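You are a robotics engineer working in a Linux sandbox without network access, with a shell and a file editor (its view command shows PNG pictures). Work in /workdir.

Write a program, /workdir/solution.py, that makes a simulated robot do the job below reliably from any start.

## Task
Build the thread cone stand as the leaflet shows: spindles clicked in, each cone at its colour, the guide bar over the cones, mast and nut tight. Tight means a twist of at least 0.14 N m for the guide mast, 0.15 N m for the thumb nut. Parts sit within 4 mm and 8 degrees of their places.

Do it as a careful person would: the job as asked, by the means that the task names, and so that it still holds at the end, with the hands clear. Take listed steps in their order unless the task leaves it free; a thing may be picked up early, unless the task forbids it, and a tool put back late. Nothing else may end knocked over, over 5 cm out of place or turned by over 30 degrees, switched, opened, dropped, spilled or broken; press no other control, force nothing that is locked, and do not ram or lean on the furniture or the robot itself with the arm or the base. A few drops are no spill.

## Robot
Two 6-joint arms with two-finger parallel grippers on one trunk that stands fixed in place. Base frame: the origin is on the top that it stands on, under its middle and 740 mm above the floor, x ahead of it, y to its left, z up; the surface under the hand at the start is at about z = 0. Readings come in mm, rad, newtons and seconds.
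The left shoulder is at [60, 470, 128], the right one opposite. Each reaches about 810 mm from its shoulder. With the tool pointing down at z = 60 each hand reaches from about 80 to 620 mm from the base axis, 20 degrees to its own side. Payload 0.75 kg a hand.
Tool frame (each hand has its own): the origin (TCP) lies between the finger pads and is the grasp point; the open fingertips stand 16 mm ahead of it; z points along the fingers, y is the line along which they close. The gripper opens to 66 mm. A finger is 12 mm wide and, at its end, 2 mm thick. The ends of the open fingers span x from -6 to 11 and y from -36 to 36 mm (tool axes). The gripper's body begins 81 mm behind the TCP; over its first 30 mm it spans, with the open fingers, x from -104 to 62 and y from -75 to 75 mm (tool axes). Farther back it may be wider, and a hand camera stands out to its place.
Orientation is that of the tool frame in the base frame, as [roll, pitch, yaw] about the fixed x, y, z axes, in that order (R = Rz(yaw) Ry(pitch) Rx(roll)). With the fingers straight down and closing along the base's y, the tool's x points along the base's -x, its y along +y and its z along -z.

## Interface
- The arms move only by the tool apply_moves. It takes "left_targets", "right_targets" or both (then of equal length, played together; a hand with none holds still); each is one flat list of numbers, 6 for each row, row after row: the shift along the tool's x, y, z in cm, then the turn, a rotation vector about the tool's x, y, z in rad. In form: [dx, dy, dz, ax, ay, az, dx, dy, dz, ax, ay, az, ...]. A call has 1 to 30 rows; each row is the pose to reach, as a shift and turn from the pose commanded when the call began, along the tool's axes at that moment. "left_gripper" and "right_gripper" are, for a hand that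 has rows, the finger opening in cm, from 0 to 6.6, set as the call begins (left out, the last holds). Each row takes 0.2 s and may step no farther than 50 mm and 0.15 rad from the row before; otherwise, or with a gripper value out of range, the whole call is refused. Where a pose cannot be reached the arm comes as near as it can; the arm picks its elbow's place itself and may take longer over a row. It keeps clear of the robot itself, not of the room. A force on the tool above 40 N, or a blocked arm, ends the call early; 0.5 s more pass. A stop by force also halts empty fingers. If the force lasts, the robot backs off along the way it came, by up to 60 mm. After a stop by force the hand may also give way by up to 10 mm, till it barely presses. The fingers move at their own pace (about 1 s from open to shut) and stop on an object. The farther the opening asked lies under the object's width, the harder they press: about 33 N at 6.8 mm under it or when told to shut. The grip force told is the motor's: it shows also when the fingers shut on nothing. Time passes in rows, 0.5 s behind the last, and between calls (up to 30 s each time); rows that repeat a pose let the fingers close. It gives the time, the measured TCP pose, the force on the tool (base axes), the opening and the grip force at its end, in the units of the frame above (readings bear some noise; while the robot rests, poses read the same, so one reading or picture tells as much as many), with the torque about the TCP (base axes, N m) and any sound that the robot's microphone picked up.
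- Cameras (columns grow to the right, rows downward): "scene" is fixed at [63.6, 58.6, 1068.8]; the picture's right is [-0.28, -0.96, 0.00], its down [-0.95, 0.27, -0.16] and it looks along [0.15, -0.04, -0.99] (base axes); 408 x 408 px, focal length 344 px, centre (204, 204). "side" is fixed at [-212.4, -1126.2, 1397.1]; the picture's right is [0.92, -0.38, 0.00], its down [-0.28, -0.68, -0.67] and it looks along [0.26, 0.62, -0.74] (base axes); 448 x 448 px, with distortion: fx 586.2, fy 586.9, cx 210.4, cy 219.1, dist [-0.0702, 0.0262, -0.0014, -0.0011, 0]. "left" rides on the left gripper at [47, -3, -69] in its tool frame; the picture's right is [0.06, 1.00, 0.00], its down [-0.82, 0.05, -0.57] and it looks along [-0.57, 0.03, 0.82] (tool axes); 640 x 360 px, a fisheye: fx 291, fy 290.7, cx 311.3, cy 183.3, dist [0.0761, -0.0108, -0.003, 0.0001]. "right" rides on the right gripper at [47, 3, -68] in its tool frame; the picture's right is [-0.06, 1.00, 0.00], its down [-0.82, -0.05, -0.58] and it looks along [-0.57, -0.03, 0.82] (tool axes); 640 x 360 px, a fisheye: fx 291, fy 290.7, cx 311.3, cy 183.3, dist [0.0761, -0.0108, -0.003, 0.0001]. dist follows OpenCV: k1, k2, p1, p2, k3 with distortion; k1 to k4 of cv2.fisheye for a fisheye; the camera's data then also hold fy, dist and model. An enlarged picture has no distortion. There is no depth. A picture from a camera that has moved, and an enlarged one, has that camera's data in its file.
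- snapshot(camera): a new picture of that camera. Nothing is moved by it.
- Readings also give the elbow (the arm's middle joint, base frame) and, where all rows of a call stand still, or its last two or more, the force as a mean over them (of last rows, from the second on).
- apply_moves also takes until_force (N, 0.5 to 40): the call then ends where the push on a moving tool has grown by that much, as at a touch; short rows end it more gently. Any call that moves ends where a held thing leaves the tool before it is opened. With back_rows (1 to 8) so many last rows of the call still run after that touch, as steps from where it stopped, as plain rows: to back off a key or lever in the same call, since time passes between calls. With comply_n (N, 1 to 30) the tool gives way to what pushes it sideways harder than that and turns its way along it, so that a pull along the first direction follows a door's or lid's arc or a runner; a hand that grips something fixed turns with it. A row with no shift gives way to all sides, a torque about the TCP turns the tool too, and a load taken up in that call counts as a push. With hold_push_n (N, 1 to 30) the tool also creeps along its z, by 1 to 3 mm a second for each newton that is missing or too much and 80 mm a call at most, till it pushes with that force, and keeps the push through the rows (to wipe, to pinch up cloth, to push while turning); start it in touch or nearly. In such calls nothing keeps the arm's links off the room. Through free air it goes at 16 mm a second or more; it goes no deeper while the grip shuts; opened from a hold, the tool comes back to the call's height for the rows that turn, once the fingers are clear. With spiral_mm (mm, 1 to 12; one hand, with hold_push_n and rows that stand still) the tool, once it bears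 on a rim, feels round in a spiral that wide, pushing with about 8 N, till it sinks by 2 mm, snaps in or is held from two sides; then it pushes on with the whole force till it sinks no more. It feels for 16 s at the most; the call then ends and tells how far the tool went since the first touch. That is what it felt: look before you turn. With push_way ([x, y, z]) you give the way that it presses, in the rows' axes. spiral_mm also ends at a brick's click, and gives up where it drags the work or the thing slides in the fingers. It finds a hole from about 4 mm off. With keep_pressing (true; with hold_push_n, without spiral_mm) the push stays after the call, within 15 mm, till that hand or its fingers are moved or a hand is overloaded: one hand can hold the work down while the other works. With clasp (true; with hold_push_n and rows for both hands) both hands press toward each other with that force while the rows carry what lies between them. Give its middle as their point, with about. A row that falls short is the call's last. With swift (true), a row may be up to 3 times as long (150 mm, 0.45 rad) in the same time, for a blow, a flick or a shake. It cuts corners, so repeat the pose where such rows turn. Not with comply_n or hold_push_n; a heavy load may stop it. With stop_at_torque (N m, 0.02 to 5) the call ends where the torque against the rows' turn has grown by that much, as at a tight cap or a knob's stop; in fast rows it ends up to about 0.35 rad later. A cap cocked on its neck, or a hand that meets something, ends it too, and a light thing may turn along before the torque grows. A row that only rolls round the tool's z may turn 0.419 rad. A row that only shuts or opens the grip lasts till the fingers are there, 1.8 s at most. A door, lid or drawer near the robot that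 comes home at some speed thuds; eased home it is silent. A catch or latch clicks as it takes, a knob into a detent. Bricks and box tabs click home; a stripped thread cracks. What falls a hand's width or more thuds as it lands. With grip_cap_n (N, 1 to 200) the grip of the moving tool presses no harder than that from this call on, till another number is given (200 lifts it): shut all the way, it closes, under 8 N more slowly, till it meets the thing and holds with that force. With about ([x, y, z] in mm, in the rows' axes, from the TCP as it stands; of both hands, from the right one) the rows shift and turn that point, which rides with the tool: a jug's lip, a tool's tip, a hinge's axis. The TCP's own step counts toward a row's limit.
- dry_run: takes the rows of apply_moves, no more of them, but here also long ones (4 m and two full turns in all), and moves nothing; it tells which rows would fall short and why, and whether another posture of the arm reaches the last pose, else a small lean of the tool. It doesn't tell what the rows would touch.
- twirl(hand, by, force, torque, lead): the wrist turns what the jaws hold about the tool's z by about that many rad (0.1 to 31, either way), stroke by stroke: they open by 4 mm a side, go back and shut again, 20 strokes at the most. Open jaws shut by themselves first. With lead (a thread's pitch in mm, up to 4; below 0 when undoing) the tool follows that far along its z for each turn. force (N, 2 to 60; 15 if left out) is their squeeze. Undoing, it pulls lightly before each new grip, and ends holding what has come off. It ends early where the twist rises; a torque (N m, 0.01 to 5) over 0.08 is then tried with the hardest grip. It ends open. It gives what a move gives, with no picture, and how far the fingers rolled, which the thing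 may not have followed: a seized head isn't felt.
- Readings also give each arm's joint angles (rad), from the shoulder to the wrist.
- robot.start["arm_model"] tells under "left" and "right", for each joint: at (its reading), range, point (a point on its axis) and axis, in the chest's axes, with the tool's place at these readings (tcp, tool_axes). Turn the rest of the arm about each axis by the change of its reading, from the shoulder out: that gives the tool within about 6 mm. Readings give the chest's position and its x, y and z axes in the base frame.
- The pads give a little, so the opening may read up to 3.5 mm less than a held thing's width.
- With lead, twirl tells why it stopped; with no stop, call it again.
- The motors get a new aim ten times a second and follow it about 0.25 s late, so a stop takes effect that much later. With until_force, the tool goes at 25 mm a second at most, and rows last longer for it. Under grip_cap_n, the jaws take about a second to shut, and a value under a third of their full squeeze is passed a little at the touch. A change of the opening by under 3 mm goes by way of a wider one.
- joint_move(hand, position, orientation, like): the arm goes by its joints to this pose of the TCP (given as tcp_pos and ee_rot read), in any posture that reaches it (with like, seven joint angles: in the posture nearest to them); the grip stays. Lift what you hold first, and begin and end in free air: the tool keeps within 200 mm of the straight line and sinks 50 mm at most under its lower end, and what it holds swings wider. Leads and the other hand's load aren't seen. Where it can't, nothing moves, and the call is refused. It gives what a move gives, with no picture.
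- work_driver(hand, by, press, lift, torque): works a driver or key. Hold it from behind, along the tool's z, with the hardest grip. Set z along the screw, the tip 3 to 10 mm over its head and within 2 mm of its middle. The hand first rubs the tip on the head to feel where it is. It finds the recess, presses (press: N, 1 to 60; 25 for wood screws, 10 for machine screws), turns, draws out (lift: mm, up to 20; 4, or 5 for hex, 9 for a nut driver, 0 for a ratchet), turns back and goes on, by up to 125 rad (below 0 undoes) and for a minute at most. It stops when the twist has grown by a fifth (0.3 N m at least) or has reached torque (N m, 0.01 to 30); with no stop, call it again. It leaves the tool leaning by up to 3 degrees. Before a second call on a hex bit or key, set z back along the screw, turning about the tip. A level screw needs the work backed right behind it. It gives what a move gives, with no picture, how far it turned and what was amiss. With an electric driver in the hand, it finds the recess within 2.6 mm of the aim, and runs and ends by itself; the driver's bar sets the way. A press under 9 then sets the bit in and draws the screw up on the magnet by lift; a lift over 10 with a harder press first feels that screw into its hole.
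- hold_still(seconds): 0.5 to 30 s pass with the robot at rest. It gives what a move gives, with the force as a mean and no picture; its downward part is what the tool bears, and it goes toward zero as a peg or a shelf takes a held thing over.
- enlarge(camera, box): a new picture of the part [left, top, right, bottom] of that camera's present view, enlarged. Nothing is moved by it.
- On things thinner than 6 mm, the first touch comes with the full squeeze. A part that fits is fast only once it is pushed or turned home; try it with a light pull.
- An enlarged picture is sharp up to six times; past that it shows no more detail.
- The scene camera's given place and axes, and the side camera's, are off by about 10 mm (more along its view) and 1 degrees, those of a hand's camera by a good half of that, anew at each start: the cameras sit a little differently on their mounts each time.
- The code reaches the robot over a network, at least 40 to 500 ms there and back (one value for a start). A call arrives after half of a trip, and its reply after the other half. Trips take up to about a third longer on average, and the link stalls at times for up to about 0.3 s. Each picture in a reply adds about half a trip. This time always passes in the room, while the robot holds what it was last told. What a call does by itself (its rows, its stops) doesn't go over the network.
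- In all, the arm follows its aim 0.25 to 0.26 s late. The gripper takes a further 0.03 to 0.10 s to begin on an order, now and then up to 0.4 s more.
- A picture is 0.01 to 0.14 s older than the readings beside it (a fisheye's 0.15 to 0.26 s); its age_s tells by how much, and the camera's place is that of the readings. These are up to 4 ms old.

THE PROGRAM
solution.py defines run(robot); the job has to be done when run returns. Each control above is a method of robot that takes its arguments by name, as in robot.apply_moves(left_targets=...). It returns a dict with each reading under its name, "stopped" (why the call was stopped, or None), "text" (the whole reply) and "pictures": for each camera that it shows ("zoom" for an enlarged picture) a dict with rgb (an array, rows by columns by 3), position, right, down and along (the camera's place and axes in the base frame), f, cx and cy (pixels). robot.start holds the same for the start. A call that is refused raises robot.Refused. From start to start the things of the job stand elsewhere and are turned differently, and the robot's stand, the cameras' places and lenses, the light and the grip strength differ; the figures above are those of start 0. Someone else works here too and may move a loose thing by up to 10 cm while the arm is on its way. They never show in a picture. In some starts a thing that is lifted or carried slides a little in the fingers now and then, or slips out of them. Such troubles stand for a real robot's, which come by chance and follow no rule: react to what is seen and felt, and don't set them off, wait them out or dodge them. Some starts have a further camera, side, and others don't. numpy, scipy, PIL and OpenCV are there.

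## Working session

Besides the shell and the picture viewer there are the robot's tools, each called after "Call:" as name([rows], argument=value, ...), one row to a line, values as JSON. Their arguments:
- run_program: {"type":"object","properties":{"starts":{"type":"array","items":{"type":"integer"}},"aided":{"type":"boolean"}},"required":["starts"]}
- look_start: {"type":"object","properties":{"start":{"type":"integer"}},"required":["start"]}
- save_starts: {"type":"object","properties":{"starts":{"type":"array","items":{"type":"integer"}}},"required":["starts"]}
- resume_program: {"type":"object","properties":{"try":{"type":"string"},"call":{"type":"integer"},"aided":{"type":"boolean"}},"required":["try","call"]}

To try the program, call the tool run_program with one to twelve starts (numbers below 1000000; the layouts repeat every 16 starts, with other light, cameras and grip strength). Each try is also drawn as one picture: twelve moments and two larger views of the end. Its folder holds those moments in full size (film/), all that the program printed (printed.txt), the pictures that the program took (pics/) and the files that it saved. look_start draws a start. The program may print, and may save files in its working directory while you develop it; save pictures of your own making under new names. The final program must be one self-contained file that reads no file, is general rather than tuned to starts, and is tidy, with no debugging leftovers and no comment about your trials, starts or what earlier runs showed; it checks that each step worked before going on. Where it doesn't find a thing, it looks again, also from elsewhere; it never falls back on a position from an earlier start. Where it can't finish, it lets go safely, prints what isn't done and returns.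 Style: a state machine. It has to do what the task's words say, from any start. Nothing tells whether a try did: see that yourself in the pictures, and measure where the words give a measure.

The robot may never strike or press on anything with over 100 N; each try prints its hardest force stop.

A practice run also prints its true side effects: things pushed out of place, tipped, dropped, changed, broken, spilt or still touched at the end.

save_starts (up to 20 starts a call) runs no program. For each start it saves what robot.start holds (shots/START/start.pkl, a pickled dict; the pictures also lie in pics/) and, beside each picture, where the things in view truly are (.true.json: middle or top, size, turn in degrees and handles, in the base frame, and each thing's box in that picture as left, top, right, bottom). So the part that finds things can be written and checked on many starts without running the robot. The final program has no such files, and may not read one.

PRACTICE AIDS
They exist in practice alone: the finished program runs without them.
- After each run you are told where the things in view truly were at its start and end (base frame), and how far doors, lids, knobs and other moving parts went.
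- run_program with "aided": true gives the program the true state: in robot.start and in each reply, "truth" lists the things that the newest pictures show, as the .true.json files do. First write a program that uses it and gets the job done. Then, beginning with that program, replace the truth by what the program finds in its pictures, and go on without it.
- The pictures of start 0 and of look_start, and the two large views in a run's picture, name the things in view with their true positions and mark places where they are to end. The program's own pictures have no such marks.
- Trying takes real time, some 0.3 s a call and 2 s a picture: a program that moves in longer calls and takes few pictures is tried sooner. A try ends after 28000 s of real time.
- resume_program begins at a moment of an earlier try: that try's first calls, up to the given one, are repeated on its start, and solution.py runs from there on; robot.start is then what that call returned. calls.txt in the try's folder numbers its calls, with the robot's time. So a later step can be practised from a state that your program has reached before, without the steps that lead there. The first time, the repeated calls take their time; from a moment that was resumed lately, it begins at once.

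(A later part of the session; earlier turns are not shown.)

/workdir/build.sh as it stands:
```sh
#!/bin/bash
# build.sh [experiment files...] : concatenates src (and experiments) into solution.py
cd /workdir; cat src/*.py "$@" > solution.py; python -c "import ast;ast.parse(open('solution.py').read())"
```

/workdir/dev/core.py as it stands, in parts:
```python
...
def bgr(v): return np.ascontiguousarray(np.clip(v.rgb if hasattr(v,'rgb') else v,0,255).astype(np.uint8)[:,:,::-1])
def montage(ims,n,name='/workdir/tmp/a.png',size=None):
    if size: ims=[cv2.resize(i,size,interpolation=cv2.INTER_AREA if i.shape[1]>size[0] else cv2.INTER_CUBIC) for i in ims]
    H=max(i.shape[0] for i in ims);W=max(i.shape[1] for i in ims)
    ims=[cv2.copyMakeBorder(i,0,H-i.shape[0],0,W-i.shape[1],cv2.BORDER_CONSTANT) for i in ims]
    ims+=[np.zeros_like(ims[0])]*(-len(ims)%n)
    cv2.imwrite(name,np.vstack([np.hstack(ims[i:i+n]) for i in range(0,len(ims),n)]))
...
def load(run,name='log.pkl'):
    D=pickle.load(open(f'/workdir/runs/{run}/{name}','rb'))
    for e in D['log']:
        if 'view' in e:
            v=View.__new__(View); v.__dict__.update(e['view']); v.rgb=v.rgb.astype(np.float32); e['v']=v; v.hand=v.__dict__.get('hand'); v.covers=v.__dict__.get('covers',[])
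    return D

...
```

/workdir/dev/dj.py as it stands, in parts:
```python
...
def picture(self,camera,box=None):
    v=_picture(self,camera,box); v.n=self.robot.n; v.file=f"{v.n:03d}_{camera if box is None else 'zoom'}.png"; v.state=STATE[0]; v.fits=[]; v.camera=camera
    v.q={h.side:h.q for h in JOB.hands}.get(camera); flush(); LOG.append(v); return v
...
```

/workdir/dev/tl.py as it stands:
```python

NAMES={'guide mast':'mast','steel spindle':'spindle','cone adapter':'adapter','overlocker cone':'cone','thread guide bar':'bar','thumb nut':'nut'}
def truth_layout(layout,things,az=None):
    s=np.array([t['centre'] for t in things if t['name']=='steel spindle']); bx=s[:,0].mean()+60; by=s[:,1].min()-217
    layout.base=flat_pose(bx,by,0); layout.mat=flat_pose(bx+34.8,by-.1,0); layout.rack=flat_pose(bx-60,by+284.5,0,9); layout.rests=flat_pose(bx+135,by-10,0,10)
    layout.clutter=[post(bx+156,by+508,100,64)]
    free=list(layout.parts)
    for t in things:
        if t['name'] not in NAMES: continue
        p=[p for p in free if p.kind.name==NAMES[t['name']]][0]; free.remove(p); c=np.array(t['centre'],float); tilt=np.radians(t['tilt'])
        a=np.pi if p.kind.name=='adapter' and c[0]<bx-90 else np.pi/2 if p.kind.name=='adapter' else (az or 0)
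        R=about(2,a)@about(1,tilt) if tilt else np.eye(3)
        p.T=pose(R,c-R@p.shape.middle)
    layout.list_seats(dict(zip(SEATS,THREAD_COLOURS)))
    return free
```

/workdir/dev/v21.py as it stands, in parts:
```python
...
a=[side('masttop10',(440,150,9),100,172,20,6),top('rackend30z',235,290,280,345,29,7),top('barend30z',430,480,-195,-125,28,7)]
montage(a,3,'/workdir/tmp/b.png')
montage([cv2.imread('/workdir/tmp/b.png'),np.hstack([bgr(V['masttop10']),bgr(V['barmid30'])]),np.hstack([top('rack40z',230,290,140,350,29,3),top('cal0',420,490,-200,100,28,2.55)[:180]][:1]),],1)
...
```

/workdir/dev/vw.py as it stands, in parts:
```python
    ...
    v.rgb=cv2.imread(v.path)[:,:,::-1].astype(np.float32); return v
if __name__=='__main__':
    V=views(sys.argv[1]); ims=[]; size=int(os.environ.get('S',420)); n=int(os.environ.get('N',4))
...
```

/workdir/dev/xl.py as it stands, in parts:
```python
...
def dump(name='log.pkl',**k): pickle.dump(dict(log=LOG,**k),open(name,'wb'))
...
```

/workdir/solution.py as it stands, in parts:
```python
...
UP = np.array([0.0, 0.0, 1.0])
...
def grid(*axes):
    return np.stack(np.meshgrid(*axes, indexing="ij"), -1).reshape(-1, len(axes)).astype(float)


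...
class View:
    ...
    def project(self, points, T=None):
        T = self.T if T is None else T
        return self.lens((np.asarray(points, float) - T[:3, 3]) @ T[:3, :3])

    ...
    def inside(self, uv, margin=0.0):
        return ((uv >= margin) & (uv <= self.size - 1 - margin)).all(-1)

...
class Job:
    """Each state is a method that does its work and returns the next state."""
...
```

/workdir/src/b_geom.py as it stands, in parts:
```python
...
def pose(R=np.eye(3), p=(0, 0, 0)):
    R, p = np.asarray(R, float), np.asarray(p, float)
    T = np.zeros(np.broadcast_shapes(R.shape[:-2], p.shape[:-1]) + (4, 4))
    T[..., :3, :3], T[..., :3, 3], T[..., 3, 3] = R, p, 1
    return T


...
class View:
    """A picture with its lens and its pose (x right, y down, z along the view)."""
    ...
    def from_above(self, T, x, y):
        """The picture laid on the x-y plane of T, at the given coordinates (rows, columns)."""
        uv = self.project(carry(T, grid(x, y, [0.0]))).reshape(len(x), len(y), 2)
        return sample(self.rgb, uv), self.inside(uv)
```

```bash
cd /workdir
python - <<'EOF'
import pickle,numpy as np
for n in range(16):
    s=pickle.load(open(f'/workdir/shots/{n}/start.pkl','rb')); p=s['pictures']['scene']
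    print(n,p['rgb'].shape,round(p['f']),p.get('fy'),p.get('dist'),np.round(p['position']),np.round(p['right'],2),np.round(p['along'],2),'side' in s['pictures'])
EOF
ls runs; ls runs/00[2-8]*/pics | head -60 | tr '\n' ' '
```

```text
0 (408, 408, 3) 344 None None [  64.   59. 1069.] [-0.28 -0.96  0.  ] [ 0.15 -0.04 -0.99] True
1 (408, 408, 3) 353 None None [  52.  -89. 1049.] [ 0.66 -0.76  0.  ] [ 0.09  0.08 -0.99] True
2 (408, 408, 3) 519 None None [-131.  281. 1366.] [-0.64 -0.76  0.  ] [ 0.25 -0.21 -0.95] True
3 (408, 408, 3) 362 None None [  44.  -99. 1054.] [ 0.55 -0.83  0.  ] [ 0.2   0.14 -0.97] True
4 (408, 408, 3) 367 None None [-101.   68. 1088.] [-0.16 -0.99  0.  ] [ 0.26 -0.04 -0.96] True
5 (408, 408, 3) 514 None None [-134.  -43. 1445.] [-0.05 -1.    0.  ] [ 0.26 -0.01 -0.97] True
6 (408, 408, 3) 393 None None [  31. -376. 1049.] [ 0.94 -0.35  0.  ] [ 0.13  0.35 -0.93] True
7 (408, 408, 3) 412 None None [  32.   -2. 1085.] [-0.29 -0.96  0.  ] [ 0.17 -0.05 -0.98] True
8 (408, 408, 3) 322 None None [-113.  -24. 1074.] [-0.11 -0.99  0.  ] [ 0.32 -0.03 -0.95] True
9 (408, 408, 3) 359 None None [  90. -217. 1040.] [ 0.8 -0.6  0. ] [ 0.13  0.18 -0.98] True
10 (408, 408, 3) 326 None None [ -50.  186. 1041.] [-0.59 -0.81  0.  ] [ 0.22 -0.16 -0.96] True
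11 (408, 408, 3) 527 None None [-239.  151. 1399.] [-0.45 -0.89  0.  ] [ 0.27 -0.14 -0.95] True
12 (408, 408, 3) 343 None None [-115. -115. 1174.] [ 0.32 -0.95  0.  ] [ 0.27  0.09 -0.96] True
13 (408, 408, 3) 354 None None [ 211.   39. 1086.] [-0.99  0.13  0.  ] [-0.01 -0.05 -1.  ] True
14 (408, 408, 3) 414 None None [  74. -283. 1004.] [ 0.88 -0.47  0.  ] [ 0.17  0.31 -0.94] True
15 (408, 408, 3) 522 None None [ -70. -427. 1347.] [ 0.82 -0.57  0.  ] [ 0.21  0.3  -0.93] True
002_start8
003_start1
004_start8
005_start8
006_start10
006_start4
006_start8
007_start26
007_start8
008_start8
009_start4
009_start8
010_start5
011_start4
012_start4
013_start4
014_start4
015_start4
016_start4
017_start4
018_start4
019_start4
020_start4
021_start8
022_start10
022_start4
022_start8
023_start4
runs/002_start8/pics: 000_left.json 000_left.png 000_right.json 000_right.png 000_scene.json 000_scene.png 000_side.json 000_side.png 001_zoom.json 001_zoom.png 002_zoom.json 002_zoom.png 003_zoom.json 003_zoom.png 004_zoom.json 004_zoom.png 005_zoom.json 005_zoom.png 006_zoom.json 006_zoom.png 007_zoom.json 007_zoom.png 008_zoom.json 008_zoom.png 010_left.json 010_left.png  runs/003_start1/pics: 000_left.json 000_left.png 000_right.json 000_right.png 000_scene.json 000_scene.png 000_side.json 000_side.png  runs/004_start8/pics: 000_left.json 000_left.png 000_right.json 000_right.png 000_scene.json 000_scene.png 000_side.json 000_side.png 006_zoom.json 006_zoom.png 009_zoom.json 009_zoom.png 013_zoom.json 013_zoom.png 016_zoom.json 016_zoom.png 020_zoom.json 020_zoom.png 021_left.json 021_left.png 024_zoom.json 
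```

```bash
cd /workdir; python - <<'EOF'
import json
for f in ['runs/007_start26/pics/000_scene.json','shots/10/pics/000_scene.json','runs/002_start8/pics/000_scene.json','runs/002_start8/pics/001_zoom.json','runs/002_start8/pics/002_zoom.json']:
    print(f,json.load(open(f)))
EOF
head -3 runs/002_start8/calls.txt; grep -n enlarge runs/002_start8/solution.py
cat > src/j_survey.py <<'EOF'


# ---------------------------------------------------------------- finding things

TABLE = grid(np.arange(-20, 581, 20), np.arange(-540, 561, 20), [0.0])


def scene_view(link):
    """A sharp picture of the table, pieced together from enlarged parts of the scene camera's view."""
    whole = link.picture("scene")
    uv = whole.project(np.r_[TABLE, TABLE + 90 * UP])
    uv = uv[whole.inside(uv)]
    low, high = np.floor(uv.min(0)), np.ceil(uv.max(0)) + 1
    zoom = 1.05 / whole.scale(TABLE.mean(0))
    counts = np.ceil((high - low) / (whole.size[0] / zoom) - 0.2)
    side = np.ceil(((high - low) / counts).max()) + 2
    rgb = cv2.resize(whole.rgb, None, fx=zoom, fy=zoom, interpolation=cv2.INTER_CUBIC)
    whole.rgb, whole.size, whole.focal, whole.centre = rgb, np.array(rgb.shape[1::-1]), whole.focal * zoom, (whole.centre + 0.5) * zoom - 0.5
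    for corner in np.clip(low + grid(*map(np.arange, counts)) * (side - 2), 0, whole.size / zoom - side).round():
        if ((uv > corner) & (uv < corner + side)).all(1).sum() > 12:
            tile = link.picture("scene", [*corner, *(corner + side)])
            scale = whole.focal / tile.focal
            warp = np.c_[np.diag(scale), whole.centre - scale * tile.centre]
            cv2.warpAffine(tile.rgb, warp, rgb.shape[1::-1], rgb, cv2.INTER_CUBIC, cv2.BORDER_TRANSPARENT)
    return whole
EOF
cat > dev/y3.py <<'EOF'

def survey(self):
    v=scene_view(self.link); r=self.link.robot.snapshot(camera='scene')
    d={k:x for k,x in v.__dict__.items() if k!='cache'}; d['rgb']=np.clip(v.rgb,0,255).astype(np.uint8)
    pickle.dump(dict(view=d,truth=r.get('truth'),start_truth=self.link.robot.start.get('truth'),q=[h.q for h in self.hands]),open('scene.pkl','wb'))
    cv2.imwrite('mosaic.png',d['rgb'][:,:,::-1])
    return None
Job.survey=survey
EOF
./build.sh dev/tl.py dev/dj.py dev/y3.py
```

```text
runs/007_start26/pics/000_scene.json {'position': [-196.4, -28.5, 1401.5], 'right': [-0.0738, -0.9973, 0.0], 'down': [-0.953, 0.0706, -0.2946], 'along': [0.2938, -0.0218, -0.9556], 'f': 537.5, 'cx': 204.0, 'cy': 204.0, 'age_s': 0.055}
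shots/10/pics/000_scene.json {'position': [-49.5, 185.6, 1040.7], 'right': [-0.5851, -0.8109, 0.0], 'down': [-0.7809, 0.5635, -0.2695], 'along': [0.2185, -0.1577, -0.963], 'f': 326.0, 'cx': 204.0, 'cy': 204.0, 'age_s': 0.103}
runs/002_start8/pics/000_scene.json {'position': [-112.6, -23.9, 1073.9], 'right': [-0.1064, -0.9943, 0.0], 'down': [-0.9414, 0.1008, -0.3218], 'along': [0.3199, -0.0342, -0.9468], 'f': 321.6, 'cx': 204.0, 'cy': 204.0, 'age_s': 0.023}
runs/002_start8/pics/001_zoom.json {'position': [-112.6, -23.9, 1073.9], 'right': [-0.1064, -0.9943, 0.0], 'down': [-0.9414, 0.1008, -0.3218], 'along': [0.3199, -0.0342, -0.9468], 'f': 937.2, 'cx': 244.8, 'cy': 528.9, 'age_s': 0.033}
runs/002_start8/pics/002_zoom.json {'position': [-112.6, -23.9, 1073.9], 'right': [-0.1064, -0.9943, 0.0], 'down': [-0.9414, 0.1008, -0.3218], 'along': [0.3199, -0.0342, -0.9468], 'f': 1874.3, 'cx': 489.6, 'cy': 926.7, 'age_s': 0.023}
1 0.1 s enlarge
2 0.3 s enlarge
3 0.5 s enlarge
3:    r = robot.enlarge(camera="scene", box=[120,45,260,140])
6:    r = robot.enlarge(camera="scene", box=[120,45,190,115])
7:    r = robot.enlarge(camera="scene", box=[185,45,255,115])
8:    r = robot.enlarge(camera="scene", box=[125,75,195,145])
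9:    r = robot.enlarge(camera="scene", box=[185,75,255,145])
10:    r = robot.enlarge(camera="scene", box=[80,120,190,240])
11:    r = robot.enlarge(camera="scene", box=[150,130,260,210])
12:    r = robot.enlarge(camera="left", box=[200,0,440,200])
```

```bash
cd /workdir; sed -i 's/(whole.centre + 0.5) \* zoom - 0.5/whole.centre * zoom/' src/j_survey.py; ./build.sh dev/tl.py dev/dj.py dev/y3.py
```

```text
(no output)
```

Call:
run_program(starts=[16,17,18,19,21,22,23,25,28,29,30,31], aided=true)

```text
start 16: the program ran to its end; ended at 15 s after 15 calls; force stops 0; side effects: none; picture: runs/024_start16/film.png
truly, at the start (base frame, mm): cone adapter middle [305.0, 151.0, 26.0], turned 113.0 degrees; cone adapter middle [479.0, 200.0, 26.0], turned 55.0 degrees; cone adapter middle [194.0, 151.0, 23.0], turned -73.0 degrees; cone adapter middle [480.0, 276.0, 26.0], turned -177.0 degrees; overlocker cone middle [204.0, -475.0, 41.0], turned -105.0 degrees; overlocker cone middle [368.0, -411.0, 50.0], turned -38.0 degrees; overlocker cone middle [229.0, -263.0, 50.0], turned 46.0 degrees; overlocker cone middle [342.0, -282.0, 50.0], turned -151.0 degrees; thread guide bar middle [455.0, -50.0, 24.0], turned -90.0 degrees; steel spindle middle [260.0, 312.0, 53.0], turned -90.0 degrees; steel spindle middle [260.0, 267.0, 53.0], turned -90.0 degrees; steel spindle middle [260.0, 222.0, 53.0], turned -90.0 degrees; steel spindle middle [260.0, 177.0, 53.0], turned -90.0 degrees; guide mast middle [440.0, 150.0, 93.0], turned -90.0 degrees; thumb nut middle [454.0, -215.0, 17.0], turned 178.0 degrees; cone stand base middle [320.0, -40.0, 23.0], turned -90.0 degrees
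truly, at the end (base frame, mm): cone adapter middle [305.0, 151.0, 26.0], turned 113.0 degrees; cone adapter middle [479.0, 200.0, 26.0], turned 55.0 degrees; cone adapter middle [194.0, 151.0, 23.0], turned -73.0 degrees; cone adapter middle [480.0, 276.0, 26.0], turned -177.0 degrees; overlocker cone middle [204.0, -475.0, 41.0], turned -105.0 degrees; overlocker cone middle [368.0, -411.0, 50.0], turned -38.0 degrees; overlocker cone middle [229.0, -263.0, 50.0], turned 46.0 degrees; overlocker cone middle [342.0, -282.0, 50.0], turned -151.0 degrees; thread guide bar middle [455.0, -50.0, 24.0], turned -90.0 degrees; steel spindle middle [260.0, 312.0, 53.0], turned -90.0 degrees; steel spindle middle [260.0, 267.0, 53.0], turned -90.0 degrees; steel spindle middle [260.0, 222.0, 53.0], turned -90.0 degrees; steel spindle middle [260.0, 177.0, 53.0], turned -90.0 degrees; guide mast middle [440.0, 150.0, 93.0], turned -90.0 degrees; thumb nut middle [454.0, -215.0, 17.0], turned 178.0 degrees; red top middle [476.0, 468.0, 32.0], its own corners (two of the hem, then the upper outer ends) [[480.0, 389.0, 1.0], [472.0, 461.0, 1.0], [574.0, 517.0, 1.0], [399.0, 413.0, 1.0]], the middle of its top edge [498.0, 552.0, 5.0], 21% lying open
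calls 15 real 15 done 0 troubles 0

start 17: the program ran to its end; ended at 20 s after 14 calls; force stops 0; side effects: none; picture: runs/024_start17/film.png
truly, at the start (base frame, mm): cone adapter middle [329.0, 151.0, 26.0], turned -122.0 degrees; cone adapter middle [94.0, 267.0, 17.0], turned -29.0 degrees; cone adapter middle [142.0, 177.0, 22.0], turned 160.0 degrees; cone adapter middle [145.0, 99.0, 23.0], turned 43.0 degrees; overlocker cone middle [189.0, -406.0, 50.0], turned -180.0 degrees; overlocker cone middle [318.0, -405.0, 50.0], turned -89.0 degrees; overlocker cone middle [87.0, -243.0, 20.0], turned -90.0 degrees; overlocker cone middle [300.0, -265.0, 50.0], turned -90.0 degrees; thread guide bar middle [405.0, -50.0, 24.0], turned -90.0 degrees; steel spindle middle [210.0, 312.0, 53.0], turned -90.0 degrees; steel spindle middle [210.0, 267.0, 53.0], turned -90.0 degrees; steel spindle middle [210.0, 222.0, 53.0], turned -90.0 degrees; steel spindle middle [210.0, 177.0, 53.0], turned -90.0 degrees; guide mast middle [390.0, 150.0, 93.0], turned -90.0 degrees; thumb nut middle [396.0, -215.0, 17.0], turned 175.0 degrees; cone stand base middle [270.0, -40.0, 23.0], turned -90.0 degrees
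truly, at the end (base frame, mm): cone adapter middle [329.0, 151.0, 26.0], turned -122.0 degrees; cone adapter middle [94.0, 267.0, 17.0], turned -29.0 degrees; cone adapter middle [142.0, 177.0, 22.0], turned 160.0 degrees; cone adapter middle [145.0, 99.0, 23.0], turned 43.0 degrees; overlocker cone middle [189.0, -406.0, 50.0], turned -180.0 degrees; overlocker cone middle [318.0, -405.0, 50.0], turned -89.0 degrees; overlocker cone middle [87.0, -243.0, 20.0], turned -90.0 degrees; overlocker cone middle [300.0, -265.0, 50.0], turned -90.0 degrees; thread guide bar middle [405.0, -50.0, 24.0], turned -90.0 degrees; steel spindle middle [210.0, 312.0, 53.0], turned -90.0 degrees; steel spindle middle [210.0, 267.0, 53.0], turned -90.0 degrees; steel spindle middle [210.0, 222.0, 53.0], turned -90.0 degrees; steel spindle middle [210.0, 177.0, 53.0], turned -90.0 degrees; guide mast middle [390.0, 150.0, 93.0], turned -90.0 degrees; thumb nut middle [396.0, -215.0, 17.0], turned 175.0 degrees; red top middle [426.0, 468.0, 32.0], its own corners (two of the hem, then the upper outer ends) [[430.0, 389.0, 1.0], [422.0, 461.0, 1.0], [524.0, 517.0, 1.0], [349.0, 413.0, 1.0]], the middle of its top edge [448.0, 552.0, 5.0], 21% lying open
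calls 14 real 19 done 0 troubles 0

start 18: the program ran to its end; ended at 18 s after 17 calls; force stops 0; side effects: none; picture: runs/024_start18/film.png
truly, at the start (base frame, mm): cone adapter middle [468.0, 258.0, 22.0], turned -104.0 degrees; cone adapter middle [80.0, -35.0, 17.0], turned 159.0 degrees; cone adapter middle [335.0, 208.0, 26.0], turned 63.0 degrees; cone adapter middle [405.0, 300.0, 26.0], turned -5.0 degrees; overlocker cone middle [192.0, -336.0, 50.0], turned 144.0 degrees; overlocker cone middle [334.0, -486.0, 20.0], turned -9.0 degrees; overlocker cone middle [181.0, -247.0, 50.0], turned 28.0 degrees; overlocker cone middle [289.0, -288.0, 50.0], turned 16.0 degrees; thread guide bar middle [405.0, -50.0, 24.0], turned -90.0 degrees; steel spindle middle [210.0, 312.0, 53.0], turned -90.0 degrees; steel spindle middle [210.0, 267.0, 53.0], turned -90.0 degrees; steel spindle middle [210.0, 222.0, 53.0], turned -90.0 degrees; steel spindle middle [210.0, 177.0, 53.0], turned -90.0 degrees; guide mast middle [390.0, 150.0, 93.0], turned -90.0 degrees; thumb nut middle [423.0, -228.0, 17.0], turned -112.0 degrees; cone stand base middle [270.0, -40.0, 23.0], turned -90.0 degrees
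truly, at the end (base frame, mm): cone adapter middle [468.0, 258.0, 22.0], turned -104.0 degrees; cone adapter middle [80.0, -35.0, 17.0], turned 159.0 degrees; cone adapter middle [335.0, 208.0, 26.0], turned 63.0 degrees; cone adapter middle [405.0, 300.0, 26.0], turned -5.0 degrees; overlocker cone middle [192.0, -336.0, 50.0], turned 144.0 degrees; overlocker cone middle [334.0, -486.0, 20.0], turned -9.0 degrees; overlocker cone middle [181.0, -247.0, 50.0], turned 28.0 degrees; overlocker cone middle [289.0, -288.0, 50.0], turned 16.0 degrees; thread guide bar middle [405.0, -50.0, 24.0], turned -90.0 degrees; steel spindle middle [210.0, 312.0, 53.0], turned -90.0 degrees; steel spindle middle [210.0, 267.0, 53.0], turned -90.0 degrees; steel spindle middle [210.0, 222.0, 53.0], turned -90.0 degrees; steel spindle middle [210.0, 177.0, 53.0], turned -90.0 degrees; guide mast middle [390.0, 150.0, 93.0], turned -90.0 degrees; thumb nut middle [423.0, -228.0, 17.0], turned -112.0 degrees; red top middle [426.0, 468.0, 32.0], its own corners (two of the hem, then the upper outer ends) [[430.0, 389.0, 1.0], [422.0, 461.0, 1.0], [524.0, 517.0, 1.0], [349.0, 413.0, 1.0]], the middle of its top edge [448.0, 552.0, 5.0], 21% lying open
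calls 17 real 20 done 0 troubles 0

start 19: the program ran to its end; ended at 15 s after 13 calls; force stops 0; side effects: none; picture: runs/024_start19/film.png
truly, at the start (base frame, mm): cone adapter middle [464.0, 296.0, 26.0], turned 12.0 degrees; cone adapter middle [324.0, 184.0, 26.0], turned -84.0 degrees; cone adapter middle [192.0, 313.0, 22.0], turned 56.0 degrees; cone adapter middle [150.0, -15.0, 17.0], turned 174.0 degrees; overlocker cone middle [131.0, -314.0, 41.0], turned 27.0 degrees; overlocker cone middle [343.0, -380.0, 50.0], turned -14.0 degrees; overlocker cone middle [240.0, -243.0, 50.0], turned -50.0 degrees; overlocker cone middle [376.0, -269.0, 50.0], turned 69.0 degrees; thread guide bar middle [455.0, -50.0, 24.0], turned -90.0 degrees; steel spindle middle [260.0, 312.0, 53.0], turned -90.0 degrees; steel spindle middle [260.0, 267.0, 53.0], turned -90.0 degrees; steel spindle middle [260.0, 222.0, 53.0], turned -90.0 degrees; steel spindle middle [260.0, 177.0, 53.0], turned -90.0 degrees; guide mast middle [440.0, 150.0, 93.0], turned -90.0 degrees; thumb nut middle [400.0, -135.0, 17.0], turned -7.0 degrees; cone stand base middle [320.0, -40.0, 23.0], turned -90.0 degrees
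truly, at the end (base frame, mm): cone adapter middle [464.0, 296.0, 26.0], turned 12.0 degrees; cone adapter middle [324.0, 184.0, 26.0], turned -84.0 degrees; cone adapter middle [192.0, 313.0, 22.0], turned 56.0 degrees; cone adapter middle [150.0, -15.0, 17.0], turned 174.0 degrees; overlocker cone middle [131.0, -314.0, 41.0], turned 27.0 degrees; overlocker cone middle [343.0, -380.0, 50.0], turned -14.0 degrees; overlocker cone middle [240.0, -243.0, 50.0], turned -50.0 degrees; overlocker cone middle [376.0, -269.0, 50.0], turned 69.0 degrees; thread guide bar middle [455.0, -50.0, 24.0], turned -90.0 degrees; steel spindle middle [260.0, 312.0, 53.0], turned -90.0 degrees; steel spindle middle [260.0, 267.0, 53.0], turned -90.0 degrees; steel spindle middle [260.0, 222.0, 53.0], turned -90.0 degrees; steel spindle middle [260.0, 177.0, 53.0], turned -90.0 degrees; guide mast middle [440.0, 150.0, 93.0], turned -90.0 degrees; thumb nut middle [400.0, -135.0, 17.0], turned -7.0 degrees; red top middle [476.0, 468.0, 32.0], its own corners (two of the hem, then the upper outer ends) [[480.0, 389.0, 1.0], [472.0, 461.0, 1.0], [574.0, 517.0, 1.0], [399.0, 413.0, 1.0]], the middle of its top edge [498.0, 552.0, 5.0], 21% lying open
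calls 13 real 16 done 0 troubles 0

start 21: the program ran to its end; ended at 16 s after 17 calls; force stops 0; side effects: none; picture: runs/024_start21/film.png
truly, at the start (base frame, mm): cone adapter middle [325.0, 208.0, 26.0], turned 48.0 degrees; cone adapter middle [303.0, 374.0, 22.0], turned 148.0 degrees; cone adapter middle [305.0, 274.0, 26.0], turned 42.0 degrees; cone adapter middle [150.0, 61.0, 17.0], turned 22.0 degrees; overlocker cone middle [247.0, -411.0, 50.0], turned -177.0 degrees; overlocker cone middle [316.0, -498.0, 20.0], turned 179.0 degrees; overlocker cone middle [124.0, -294.0, 41.0], turned -29.0 degrees; overlocker cone middle [357.0, -313.0, 50.0], turned -119.0 degrees; thread guide bar middle [455.0, -50.0, 24.0], turned -90.0 degrees; steel spindle middle [260.0, 312.0, 53.0], turned -90.0 degrees; steel spindle middle [260.0, 267.0, 53.0], turned -90.0 degrees; steel spindle middle [260.0, 222.0, 53.0], turned -90.0 degrees; steel spindle middle [260.0, 177.0, 53.0], turned -90.0 degrees; guide mast middle [440.0, 150.0, 93.0], turned -90.0 degrees; thumb nut middle [430.0, -225.0, 17.0], turned -90.0 degrees; cone stand base middle [320.0, -40.0, 23.0], turned -90.0 degrees
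truly, at the end (base frame, mm): cone adapter middle [325.0, 208.0, 26.0], turned 48.0 degrees; cone adapter middle [303.0, 374.0, 22.0], turned 148.0 degrees; cone adapter middle [305.0, 274.0, 26.0], turned 42.0 degrees; cone adapter middle [150.0, 61.0, 17.0], turned 22.0 degrees; overlocker cone middle [247.0, -411.0, 50.0], turned -177.0 degrees; overlocker cone middle [316.0, -498.0, 20.0], turned 179.0 degrees; overlocker cone middle [124.0, -294.0, 41.0], turned -29.0 degrees; overlocker cone middle [357.0, -313.0, 50.0], turned -119.0 degrees; thread guide bar middle [455.0, -50.0, 24.0], turned -90.0 degrees; steel spindle middle [260.0, 312.0, 53.0], turned -90.0 degrees; steel spindle middle [260.0, 267.0, 53.0], turned -90.0 degrees; steel spindle middle [260.0, 222.0, 53.0], turned -90.0 degrees; steel spindle middle [260.0, 177.0, 53.0], turned -90.0 degrees; guide mast middle [440.0, 150.0, 93.0], turned -90.0 degrees; thumb nut middle [430.0, -225.0, 17.0], turned -90.0 degrees; red top middle [476.0, 468.0, 32.0], its own corners (two of the hem, then the upper outer ends) [[480.0, 389.0, 1.0], [472.0, 461.0, 1.0], [574.0, 517.0, 1.0], [399.0, 413.0, 1.0]], the middle of its top edge [498.0, 552.0, 5.0], 21% lying open
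calls 17 real 17 done 0 troubles 0

start 22: the program ran to its end; ended at 13 s after 17 calls; force stops 0; side effects: none; picture: runs/024_start22/film.png
truly, at the start (base frame, mm): cone adapter middle [167.0, 355.0, 17.0], turned -158.0 degrees; cone adapter middle [165.0, 79.0, 26.0], turned -28.0 degrees; cone adapter middle [143.0, 189.0, 22.0], turned 134.0 degrees; cone adapter middle [145.0, 281.0, 23.0], turned -157.0 degrees; overlocker cone middle [54.0, -326.0, 41.0], turned -141.0 degrees; overlocker cone middle [270.0, -458.0, 50.0], turned 59.0 degrees; overlocker cone middle [208.0, -329.0, 50.0], turned -175.0 degrees; overlocker cone middle [300.0, -315.0, 50.0], turned -90.0 degrees; thread guide bar middle [405.0, -100.0, 24.0], turned -90.0 degrees; steel spindle middle [210.0, 262.0, 53.0], turned -90.0 degrees; steel spindle middle [210.0, 217.0, 53.0], turned -90.0 degrees; steel spindle middle [210.0, 172.0, 53.0], turned -90.0 degrees; steel spindle middle [210.0, 127.0, 53.0], turned -90.0 degrees; guide mast middle [390.0, 100.0, 93.0], turned -90.0 degrees; thumb nut middle [411.0, -264.0, 17.0], turned -169.0 degrees; red top middle [426.0, 418.0, 32.0], its own corners (two of the hem, then the upper outer ends) [[430.0, 339.0, 1.0], [422.0, 411.0, 1.0], [524.0, 467.0, 1.0], [349.0, 363.0, 1.0]], the middle of its top edge [448.0, 502.0, 5.0], 21% lying open
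truly, at the end (base frame, mm): cone adapter middle [167.0, 355.0, 17.0], turned -158.0 degrees; cone adapter middle [165.0, 79.0, 26.0], turned -28.0 degrees; cone adapter middle [143.0, 189.0, 22.0], turned 134.0 degrees; cone adapter middle [145.0, 281.0, 23.0], turned -157.0 degrees; overlocker cone middle [54.0, -326.0, 41.0], turned -141.0 degrees; overlocker cone middle [270.0, -458.0, 50.0], turned 59.0 degrees; overlocker cone middle [208.0, -329.0, 50.0], turned -175.0 degrees; overlocker cone middle [300.0, -315.0, 50.0], turned -90.0 degrees; thread guide bar middle [405.0, -100.0, 24.0], turned -90.0 degrees; steel spindle middle [210.0, 262.0, 53.0], turned -90.0 degrees; steel spindle middle [210.0, 217.0, 53.0], turned -90.0 degrees; steel spindle middle [210.0, 172.0, 53.0], turned -90.0 degrees; steel spindle middle [210.0, 127.0, 53.0], turned -90.0 degrees; guide mast middle [390.0, 100.0, 93.0], turned -90.0 degrees; thumb nut middle [411.0, -264.0, 17.0], turned -169.0 degrees; red top middle [426.0, 418.0, 32.0], its own corners (two of the hem, then the upper outer ends) [[430.0, 339.0, 1.0], [422.0, 411.0, 1.0], [524.0, 467.0, 1.0], [349.0, 363.0, 1.0]], the middle of its top edge [448.0, 502.0, 5.0], 21% lying open
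calls 17 real 18 done 0 troubles 0

start 23: the program ran to its end; ended at 13 s after 14 calls; force stops 0; side effects: none; picture: runs/024_start23/film.png
truly, at the start (base frame, mm): cone adapter middle [292.0, 320.0, 23.0], turned 26.0 degrees; cone adapter middle [142.0, 141.0, 22.0], turned -36.0 degrees; cone adapter middle [130.0, 351.0, 17.0], turned 77.0 degrees; cone adapter middle [157.0, 82.0, 26.0], turned 68.0 degrees; overlocker cone middle [195.0, -445.0, 50.0], turned -80.0 degrees; overlocker cone middle [277.0, -422.0, 50.0], turned -108.0 degrees; overlocker cone middle [215.0, -315.0, 50.0], turned -90.0 degrees; overlocker cone middle [300.0, -315.0, 50.0], turned -90.0 degrees; thread guide bar middle [405.0, -100.0, 24.0], turned -90.0 degrees; steel spindle middle [210.0, 262.0, 53.0], turned -90.0 degrees; steel spindle middle [210.0, 217.0, 53.0], turned -90.0 degrees; steel spindle middle [210.0, 172.0, 53.0], turned -90.0 degrees; steel spindle middle [210.0, 127.0, 53.0], turned -90.0 degrees; guide mast middle [390.0, 100.0, 93.0], turned -90.0 degrees; thumb nut middle [434.0, -288.0, 17.0], turned -177.0 degrees; red top middle [426.0, 418.0, 32.0], its own corners (two of the hem, then the upper outer ends) [[430.0, 339.0, 1.0], [422.0, 411.0, 1.0], [524.0, 467.0, 1.0], [349.0, 363.0, 1.0]], the middle of its top edge [448.0, 502.0, 5.0], 21% lying open
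truly, at the end (base frame, mm): cone adapter middle [292.0, 320.0, 23.0], turned 26.0 degrees; cone adapter middle [142.0, 141.0, 22.0], turned -36.0 degrees; cone adapter middle [130.0, 351.0, 17.0], turned 77.0 degrees; cone adapter middle [157.0, 82.0, 26.0], turned 68.0 degrees; overlocker cone middle [195.0, -445.0, 50.0], turned -80.0 degrees; overlocker cone middle [277.0, -422.0, 50.0], turned -108.0 degrees; overlocker cone middle [215.0, -315.0, 50.0], turned -90.0 degrees; overlocker cone middle [300.0, -315.0, 50.0], turned -90.0 degrees; thread guide bar middle [405.0, -100.0, 24.0], turned -90.0 degrees; steel spindle middle [210.0, 262.0, 53.0], turned -90.0 degrees; steel spindle middle [210.0, 217.0, 53.0], turned -90.0 degrees; steel spindle middle [210.0, 172.0, 53.0], turned -90.0 degrees; steel spindle middle [210.0, 127.0, 53.0], turned -90.0 degrees; guide mast middle [390.0, 100.0, 93.0], turned -90.0 degrees; thumb nut middle [434.0, -288.0, 17.0], turned -177.0 degrees; red top middle [426.0, 418.0, 32.0], its own corners (two of the hem, then the upper outer ends) [[430.0, 339.0, 1.0], [422.0, 411.0, 1.0], [524.0, 467.0, 1.0], [349.0, 363.0, 1.0]], the middle of its top edge [448.0, 502.0, 5.0], 21% lying open
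calls 14 real 14 done 0 troubles 0

start 25: the program ran to its end; ended at 21 s after 15 calls; force stops 0; side effects: none; picture: runs/024_start25/film.png
truly, at the start (base frame, mm): cone adapter middle [496.0, 189.0, 26.0], turned 44.0 degrees; cone adapter middle [229.0, -127.0, 26.0], turned -175.0 degrees; cone adapter middle [337.0, 129.0, 26.0], turned -105.0 degrees; cone adapter middle [191.0, 61.0, 22.0], turned -162.0 degrees; overlocker cone middle [270.0, -448.0, 50.0], turned -103.0 degrees; overlocker cone middle [383.0, -413.0, 50.0], turned 27.0 degrees; overlocker cone middle [173.0, -288.0, 41.0], turned -137.0 degrees; overlocker cone middle [343.0, -289.0, 50.0], turned 81.0 degrees; thread guide bar middle [455.0, -100.0, 24.0], turned -90.0 degrees; steel spindle middle [260.0, 262.0, 53.0], turned -90.0 degrees; steel spindle middle [260.0, 217.0, 53.0], turned -90.0 degrees; steel spindle middle [260.0, 172.0, 53.0], turned -90.0 degrees; steel spindle middle [260.0, 127.0, 53.0], turned -90.0 degrees; guide mast middle [440.0, 100.0, 93.0], turned -90.0 degrees; thumb nut middle [402.0, -177.0, 17.0], turned -28.0 degrees; cone stand base middle [320.0, -90.0, 23.0], turned -90.0 degrees
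truly, at the end (base frame, mm): cone adapter middle [496.0, 189.0, 26.0], turned 44.0 degrees; cone adapter middle [229.0, -127.0, 26.0], turned -175.0 degrees; cone adapter middle [337.0, 129.0, 26.0], turned -105.0 degrees; cone adapter middle [191.0, 61.0, 22.0], turned -162.0 degrees; overlocker cone middle [270.0, -448.0, 50.0], turned -103.0 degrees; overlocker cone middle [383.0, -413.0, 50.0], turned 27.0 degrees; overlocker cone middle [173.0, -288.0, 41.0], turned -137.0 degrees; overlocker cone middle [343.0, -289.0, 50.0], turned 81.0 degrees; thread guide bar middle [455.0, -100.0, 24.0], turned -90.0 degrees; steel spindle middle [260.0, 262.0, 53.0], turned -90.0 degrees; steel spindle middle [260.0, 217.0, 53.0], turned -90.0 degrees; steel spindle middle [260.0, 172.0, 53.0], turned -90.0 degrees; steel spindle middle [260.0, 127.0, 53.0], turned -90.0 degrees; guide mast middle [440.0, 100.0, 93.0], turned -90.0 degrees; thumb nut middle [402.0, -177.0, 17.0], turned -28.0 degrees; red top middle [476.0, 418.0, 32.0], its own corners (two of the hem, then the upper outer ends) [[480.0, 339.0, 1.0], [472.0, 411.0, 1.0], [574.0, 467.0, 1.0], [399.0, 363.0, 1.0]], the middle of its top edge [498.0, 502.0, 5.0], 21% lying open
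calls 15 real 21 done 0 troubles 0

start 28: the program ran to its end; ended at 17 s after 18 calls; force stops 0; side effects: none; picture: runs/024_start28/film.png
truly, at the start (base frame, mm): cone adapter middle [170.0, 271.0, 26.0], turned -95.0 degrees; cone adapter middle [171.0, -71.0, 26.0], turned 94.0 degrees; cone adapter middle [239.0, 306.0, 26.0], turned -3.0 degrees; cone adapter middle [45.0, 314.0, 17.0], turned -6.0 degrees; overlocker cone middle [202.0, -550.0, 20.0], turned 5.0 degrees; overlocker cone middle [315.0, -472.0, 50.0], turned -132.0 degrees; overlocker cone middle [173.0, -337.0, 50.0], turned -170.0 degrees; overlocker cone middle [334.0, -334.0, 50.0], turned -32.0 degrees; thread guide bar middle [405.0, -100.0, 24.0], turned -90.0 degrees; steel spindle middle [210.0, 262.0, 53.0], turned -90.0 degrees; steel spindle middle [210.0, 217.0, 53.0], turned -90.0 degrees; steel spindle middle [210.0, 172.0, 53.0], turned -90.0 degrees; steel spindle middle [210.0, 127.0, 53.0], turned -90.0 degrees; guide mast middle [390.0, 100.0, 93.0], turned -90.0 degrees; thumb nut middle [431.0, -262.0, 17.0], turned 159.0 degrees; red top middle [426.0, 418.0, 32.0], its own corners (two of the hem, then the upper outer ends) [[430.0, 339.0, 1.0], [422.0, 411.0, 1.0], [524.0, 467.0, 1.0], [349.0, 363.0, 1.0]], the middle of its top edge [448.0, 502.0, 5.0], 21% lying open
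truly, at the end (base frame, mm): cone adapter middle [170.0, 271.0, 26.0], turned -95.0 degrees; cone adapter middle [171.0, -71.0, 26.0], turned 94.0 degrees; cone adapter middle [239.0, 306.0, 26.0], turned -3.0 degrees; cone adapter middle [45.0, 314.0, 17.0], turned -6.0 degrees; overlocker cone middle [202.0, -550.0, 20.0], turned 5.0 degrees; overlocker cone middle [315.0, -472.0, 50.0], turned -132.0 degrees; overlocker cone middle [173.0, -337.0, 50.0], turned -170.0 degrees; overlocker cone middle [334.0, -334.0, 50.0], turned -32.0 degrees; thread guide bar middle [405.0, -100.0, 24.0], turned -90.0 degrees; steel spindle middle [210.0, 262.0, 53.0], turned -90.0 degrees; steel spindle middle [210.0, 217.0, 53.0], turned -90.0 degrees; steel spindle middle [210.0, 172.0, 53.0], turned -90.0 degrees; steel spindle middle [210.0, 127.0, 53.0], turned -90.0 degrees; guide mast middle [390.0, 100.0, 93.0], turned -90.0 degrees; thumb nut middle [431.0, -262.0, 17.0], turned 159.0 degrees; red top middle [426.0, 418.0, 32.0], its own corners (two of the hem, then the upper outer ends) [[430.0, 339.0, 1.0], [422.0, 411.0, 1.0], [524.0, 467.0, 1.0], [349.0, 363.0, 1.0]], the middle of its top edge [448.0, 502.0, 5.0], 21% lying open
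calls 18 real 21 done 0 troubles 0

start 29: the program ran to its end; ended at 13 s after 14 calls; force stops 0; side effects: none; picture: runs/024_start29/film.png
truly, at the start (base frame, mm): cone adapter middle [389.0, 262.0, 26.0], turned -157.0 degrees; cone adapter middle [447.0, 171.0, 26.0], turned 54.0 degrees; cone adapter middle [159.0, 14.0, 26.0], turned 159.0 degrees; cone adapter middle [259.0, 356.0, 17.0], turned 23.0 degrees; overlocker cone middle [195.0, -457.0, 50.0], turned -135.0 degrees; overlocker cone middle [327.0, -402.0, 50.0], turned 116.0 degrees; overlocker cone middle [191.0, -338.0, 50.0], turned 150.0 degrees; overlocker cone middle [313.0, -290.0, 50.0], turned 155.0 degrees; thread guide bar middle [405.0, -100.0, 24.0], turned -90.0 degrees; steel spindle middle [210.0, 262.0, 53.0], turned -90.0 degrees; steel spindle middle [210.0, 217.0, 53.0], turned -90.0 degrees; steel spindle middle [210.0, 172.0, 53.0], turned -90.0 degrees; steel spindle middle [210.0, 127.0, 53.0], turned -90.0 degrees; guide mast middle [390.0, 100.0, 93.0], turned -90.0 degrees; thumb nut middle [445.0, -245.0, 17.0], turned 177.0 degrees; red top middle [426.0, 418.0, 32.0], its own corners (two of the hem, then the upper outer ends) [[430.0, 339.0, 1.0], [422.0, 411.0, 1.0], [524.0, 467.0, 1.0], [349.0, 363.0, 1.0]], the middle of its top edge [448.0, 502.0, 5.0], 21% lying open
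truly, at the end (base frame, mm): cone adapter middle [389.0, 262.0, 26.0], turned -157.0 degrees; cone adapter middle [447.0, 171.0, 26.0], turned 54.0 degrees; cone adapter middle [159.0, 14.0, 26.0], turned 159.0 degrees; cone adapter middle [259.0, 356.0, 17.0], turned 23.0 degrees; overlocker cone middle [195.0, -457.0, 50.0], turned -135.0 degrees; overlocker cone middle [327.0, -402.0, 50.0], turned 116.0 degrees; overlocker cone middle [191.0, -338.0, 50.0], turned 150.0 degrees; overlocker cone middle [313.0, -290.0, 50.0], turned 155.0 degrees; thread guide bar middle [405.0, -100.0, 24.0], turned -90.0 degrees; steel spindle middle [210.0, 262.0, 53.0], turned -90.0 degrees; steel spindle middle [210.0, 217.0, 53.0], turned -90.0 degrees; steel spindle middle [210.0, 172.0, 53.0], turned -90.0 degrees; steel spindle middle [210.0, 127.0, 53.0], turned -90.0 degrees; guide mast middle [390.0, 100.0, 93.0], turned -90.0 degrees; thumb nut middle [445.0, -245.0, 17.0], turned 177.0 degrees; red top middle [426.0, 418.0, 32.0], its own corners (two of the hem, then the upper outer ends) [[430.0, 339.0, 1.0], [422.0, 411.0, 1.0], [524.0, 467.0, 1.0], [349.0, 363.0, 1.0]], the middle of its top edge [448.0, 502.0, 5.0], 21% lying open
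calls 14 real 15 done 0 troubles 0

start 30: the program ran to its end; ended at 18 s after 15 calls; force stops 0; side effects: none; picture: runs/024_start30/film.png
truly, at the start (base frame, mm): cone adapter middle [311.0, 191.0, 26.0], turned -7.0 degrees; cone adapter middle [459.0, 240.0, 26.0], turned 171.0 degrees; cone adapter middle [325.0, 342.0, 26.0], turned 41.0 degrees; cone adapter middle [188.0, 60.0, 21.0], turned 36.0 degrees; overlocker cone middle [147.0, -307.0, 20.0], turned 63.0 degrees; overlocker cone middle [377.0, -364.0, 50.0], turned 149.0 degrees; overlocker cone middle [279.0, -280.0, 50.0], turned -90.0 degrees; overlocker cone middle [350.0, -265.0, 50.0], turned -90.0 degrees; thread guide bar middle [455.0, -50.0, 24.0], turned -90.0 degrees; steel spindle middle [260.0, 312.0, 53.0], turned -90.0 degrees; steel spindle middle [260.0, 267.0, 53.0], turned -90.0 degrees; steel spindle middle [260.0, 222.0, 53.0], turned -90.0 degrees; steel spindle middle [260.0, 177.0, 53.0], turned -90.0 degrees; guide mast middle [440.0, 150.0, 93.0], turned -90.0 degrees; thumb nut middle [498.0, -164.0, 17.0], turned 92.0 degrees; cone stand base middle [320.0, -40.0, 23.0], turned -90.0 degrees
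truly, at the end (base frame, mm): cone adapter middle [311.0, 191.0, 26.0], turned -7.0 degrees; cone adapter middle [459.0, 240.0, 26.0], turned 171.0 degrees; cone adapter middle [325.0, 342.0, 26.0], turned 41.0 degrees; cone adapter middle [188.0, 60.0, 21.0], turned 36.0 degrees; overlocker cone middle [147.0, -307.0, 20.0], turned 63.0 degrees; overlocker cone middle [377.0, -364.0, 50.0], turned 149.0 degrees; overlocker cone middle [279.0, -280.0, 50.0], turned -90.0 degrees; overlocker cone middle [350.0, -265.0, 50.0], turned -90.0 degrees; thread guide bar middle [455.0, -50.0, 24.0], turned -90.0 degrees; steel spindle middle [260.0, 312.0, 53.0], turned -90.0 degrees; steel spindle middle [260.0, 267.0, 53.0], turned -90.0 degrees; steel spindle middle [260.0, 222.0, 53.0], turned -90.0 degrees; steel spindle middle [260.0, 177.0, 53.0], turned -90.0 degrees; guide mast middle [440.0, 150.0, 93.0], turned -90.0 degrees; thumb nut middle [498.0, -164.0, 17.0], turned 92.0 degrees; red top middle [476.0, 468.0, 32.0], its own corners (two of the hem, then the upper outer ends) [[480.0, 389.0, 1.0], [472.0, 461.0, 1.0], [574.0, 517.0, 1.0], [399.0, 413.0, 1.0]], the middle of its top edge [498.0, 552.0, 5.0], 21% lying open
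calls 15 real 20 done 0 troubles 0

start 31: the program ran to its end; ended at 15 s after 14 calls; force stops 0; side effects: none; picture: runs/024_start31/film.png
truly, at the start (base frame, mm): cone adapter middle [192.0, 288.0, 22.0], turned 99.0 degrees; cone adapter middle [120.0, -1.0, 17.0], turned -103.0 degrees; cone adapter middle [372.0, 286.0, 26.0], turned 134.0 degrees; cone adapter middle [305.0, 176.0, 26.0], turned 122.0 degrees; overlocker cone middle [300.0, -353.0, 50.0], turned -76.0 degrees; overlocker cone middle [373.0, -415.0, 50.0], turned -75.0 degrees; overlocker cone middle [135.0, -325.0, 20.0], turned 74.0 degrees; overlocker cone middle [350.0, -265.0, 50.0], turned -90.0 degrees; thread guide bar middle [455.0, -50.0, 24.0], turned -90.0 degrees; steel spindle middle [260.0, 312.0, 53.0], turned -90.0 degrees; steel spindle middle [260.0, 267.0, 53.0], turned -90.0 degrees; steel spindle middle [260.0, 222.0, 53.0], turned -90.0 degrees; steel spindle middle [260.0, 177.0, 53.0], turned -90.0 degrees; guide mast middle [440.0, 150.0, 93.0], turned -90.0 degrees; thumb nut middle [465.0, -224.0, 17.0], turned 38.0 degrees; red top middle [476.0, 468.0, 32.0], its own corners (two of the hem, then the upper outer ends) [[480.0, 389.0, 1.0], [472.0, 461.0, 1.0], [574.0, 517.0, 1.0], [399.0, 413.0, 1.0]], the middle of its top edge [498.0, 552.0, 5.0], 21% lying open
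truly, at the end (base frame, mm): cone adapter middle [192.0, 288.0, 22.0], turned 99.0 degrees; cone adapter middle [120.0, -1.0, 17.0], turned -103.0 degrees; cone adapter middle [372.0, 286.0, 26.0], turned 134.0 degrees; cone adapter middle [305.0, 176.0, 26.0], turned 122.0 degrees; overlocker cone middle [300.0, -353.0, 50.0], turned -76.0 degrees; overlocker cone middle [373.0, -415.0, 50.0], turned -75.0 degrees; overlocker cone middle [135.0, -325.0, 20.0], turned 74.0 degrees; overlocker cone middle [350.0, -265.0, 50.0], turned -90.0 degrees; thread guide bar middle [455.0, -50.0, 24.0], turned -90.0 degrees; steel spindle middle [260.0, 312.0, 53.0], turned -90.0 degrees; steel spindle middle [260.0, 267.0, 53.0], turned -90.0 degrees; steel spindle middle [260.0, 222.0, 53.0], turned -90.0 degrees; steel spindle middle [260.0, 177.0, 53.0], turned -90.0 degrees; guide mast middle [440.0, 150.0, 93.0], turned -90.0 degrees; thumb nut middle [465.0, -224.0, 17.0], turned 38.0 degrees; red top middle [476.0, 468.0, 32.0], its own corners (two of the hem, then the upper outer ends) [[480.0, 389.0, 1.0], [472.0, 461.0, 1.0], [574.0, 517.0, 1.0], [399.0, 413.0, 1.0]], the middle of its top edge [498.0, 552.0, 5.0], 21% lying open
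calls 14 real 17 done 0 troubles 0
```

```bash
cd /workdir/dev; cat > s1.py <<'EOF'
from core import *
def scene(n):
    f=glob.glob(f'/workdir/runs/*_start{n}/scene.pkl')[0]; D=pickle.load(open(f,'rb'))
    v=View.__new__(View); v.__dict__.update(D['view']); v.rgb=v.rgb.astype(np.float32); v.cache={}
    return v,D
ALL=sorted(int(f.split('_start')[1].split('/')[0]) for f in glob.glob('/workdir/runs/*/scene.pkl'))
if __name__=='__main__':
    ims=[]
    for n in ALL:
        v,D=scene(n); im=v.from_above(pose(p=(0,0,9)),np.arange(620,-40,-1.),np.arange(600,-620,-1.))[0]; im=bgr(im); cv2.putText(im,str(n),(10,40),0,1.3,(0,255,255),2); ims.append(im); print(n,v.size)
    montage(ims[:6],2,'/workdir/tmp/a.png',(900,487)); montage(ims[6:],2,'/workdir/tmp/b.png',(900,487))
    print(D['truth'][0])
EOF
python s1.py
```

```text
16 [1213 1213]
17 [1296 1296]
18 [1456 1456]
19 [1120 1120]
21 [1385 1385]
22 [1354 1354]
23 [1235 1235]
25 [1270 1270]
28 [1458 1458]
29 [1286 1286]
30 [1225 1225]
31 [1585 1585]
{'name': 'cone adapter', 'centre': [192.0, 288.0, 22.0], 'size': [34.0, 34.0, 34.0], 'yaw': 99.0, 'tilt': 23, 'foot_top_z': [-1.0, 45.0]}
```

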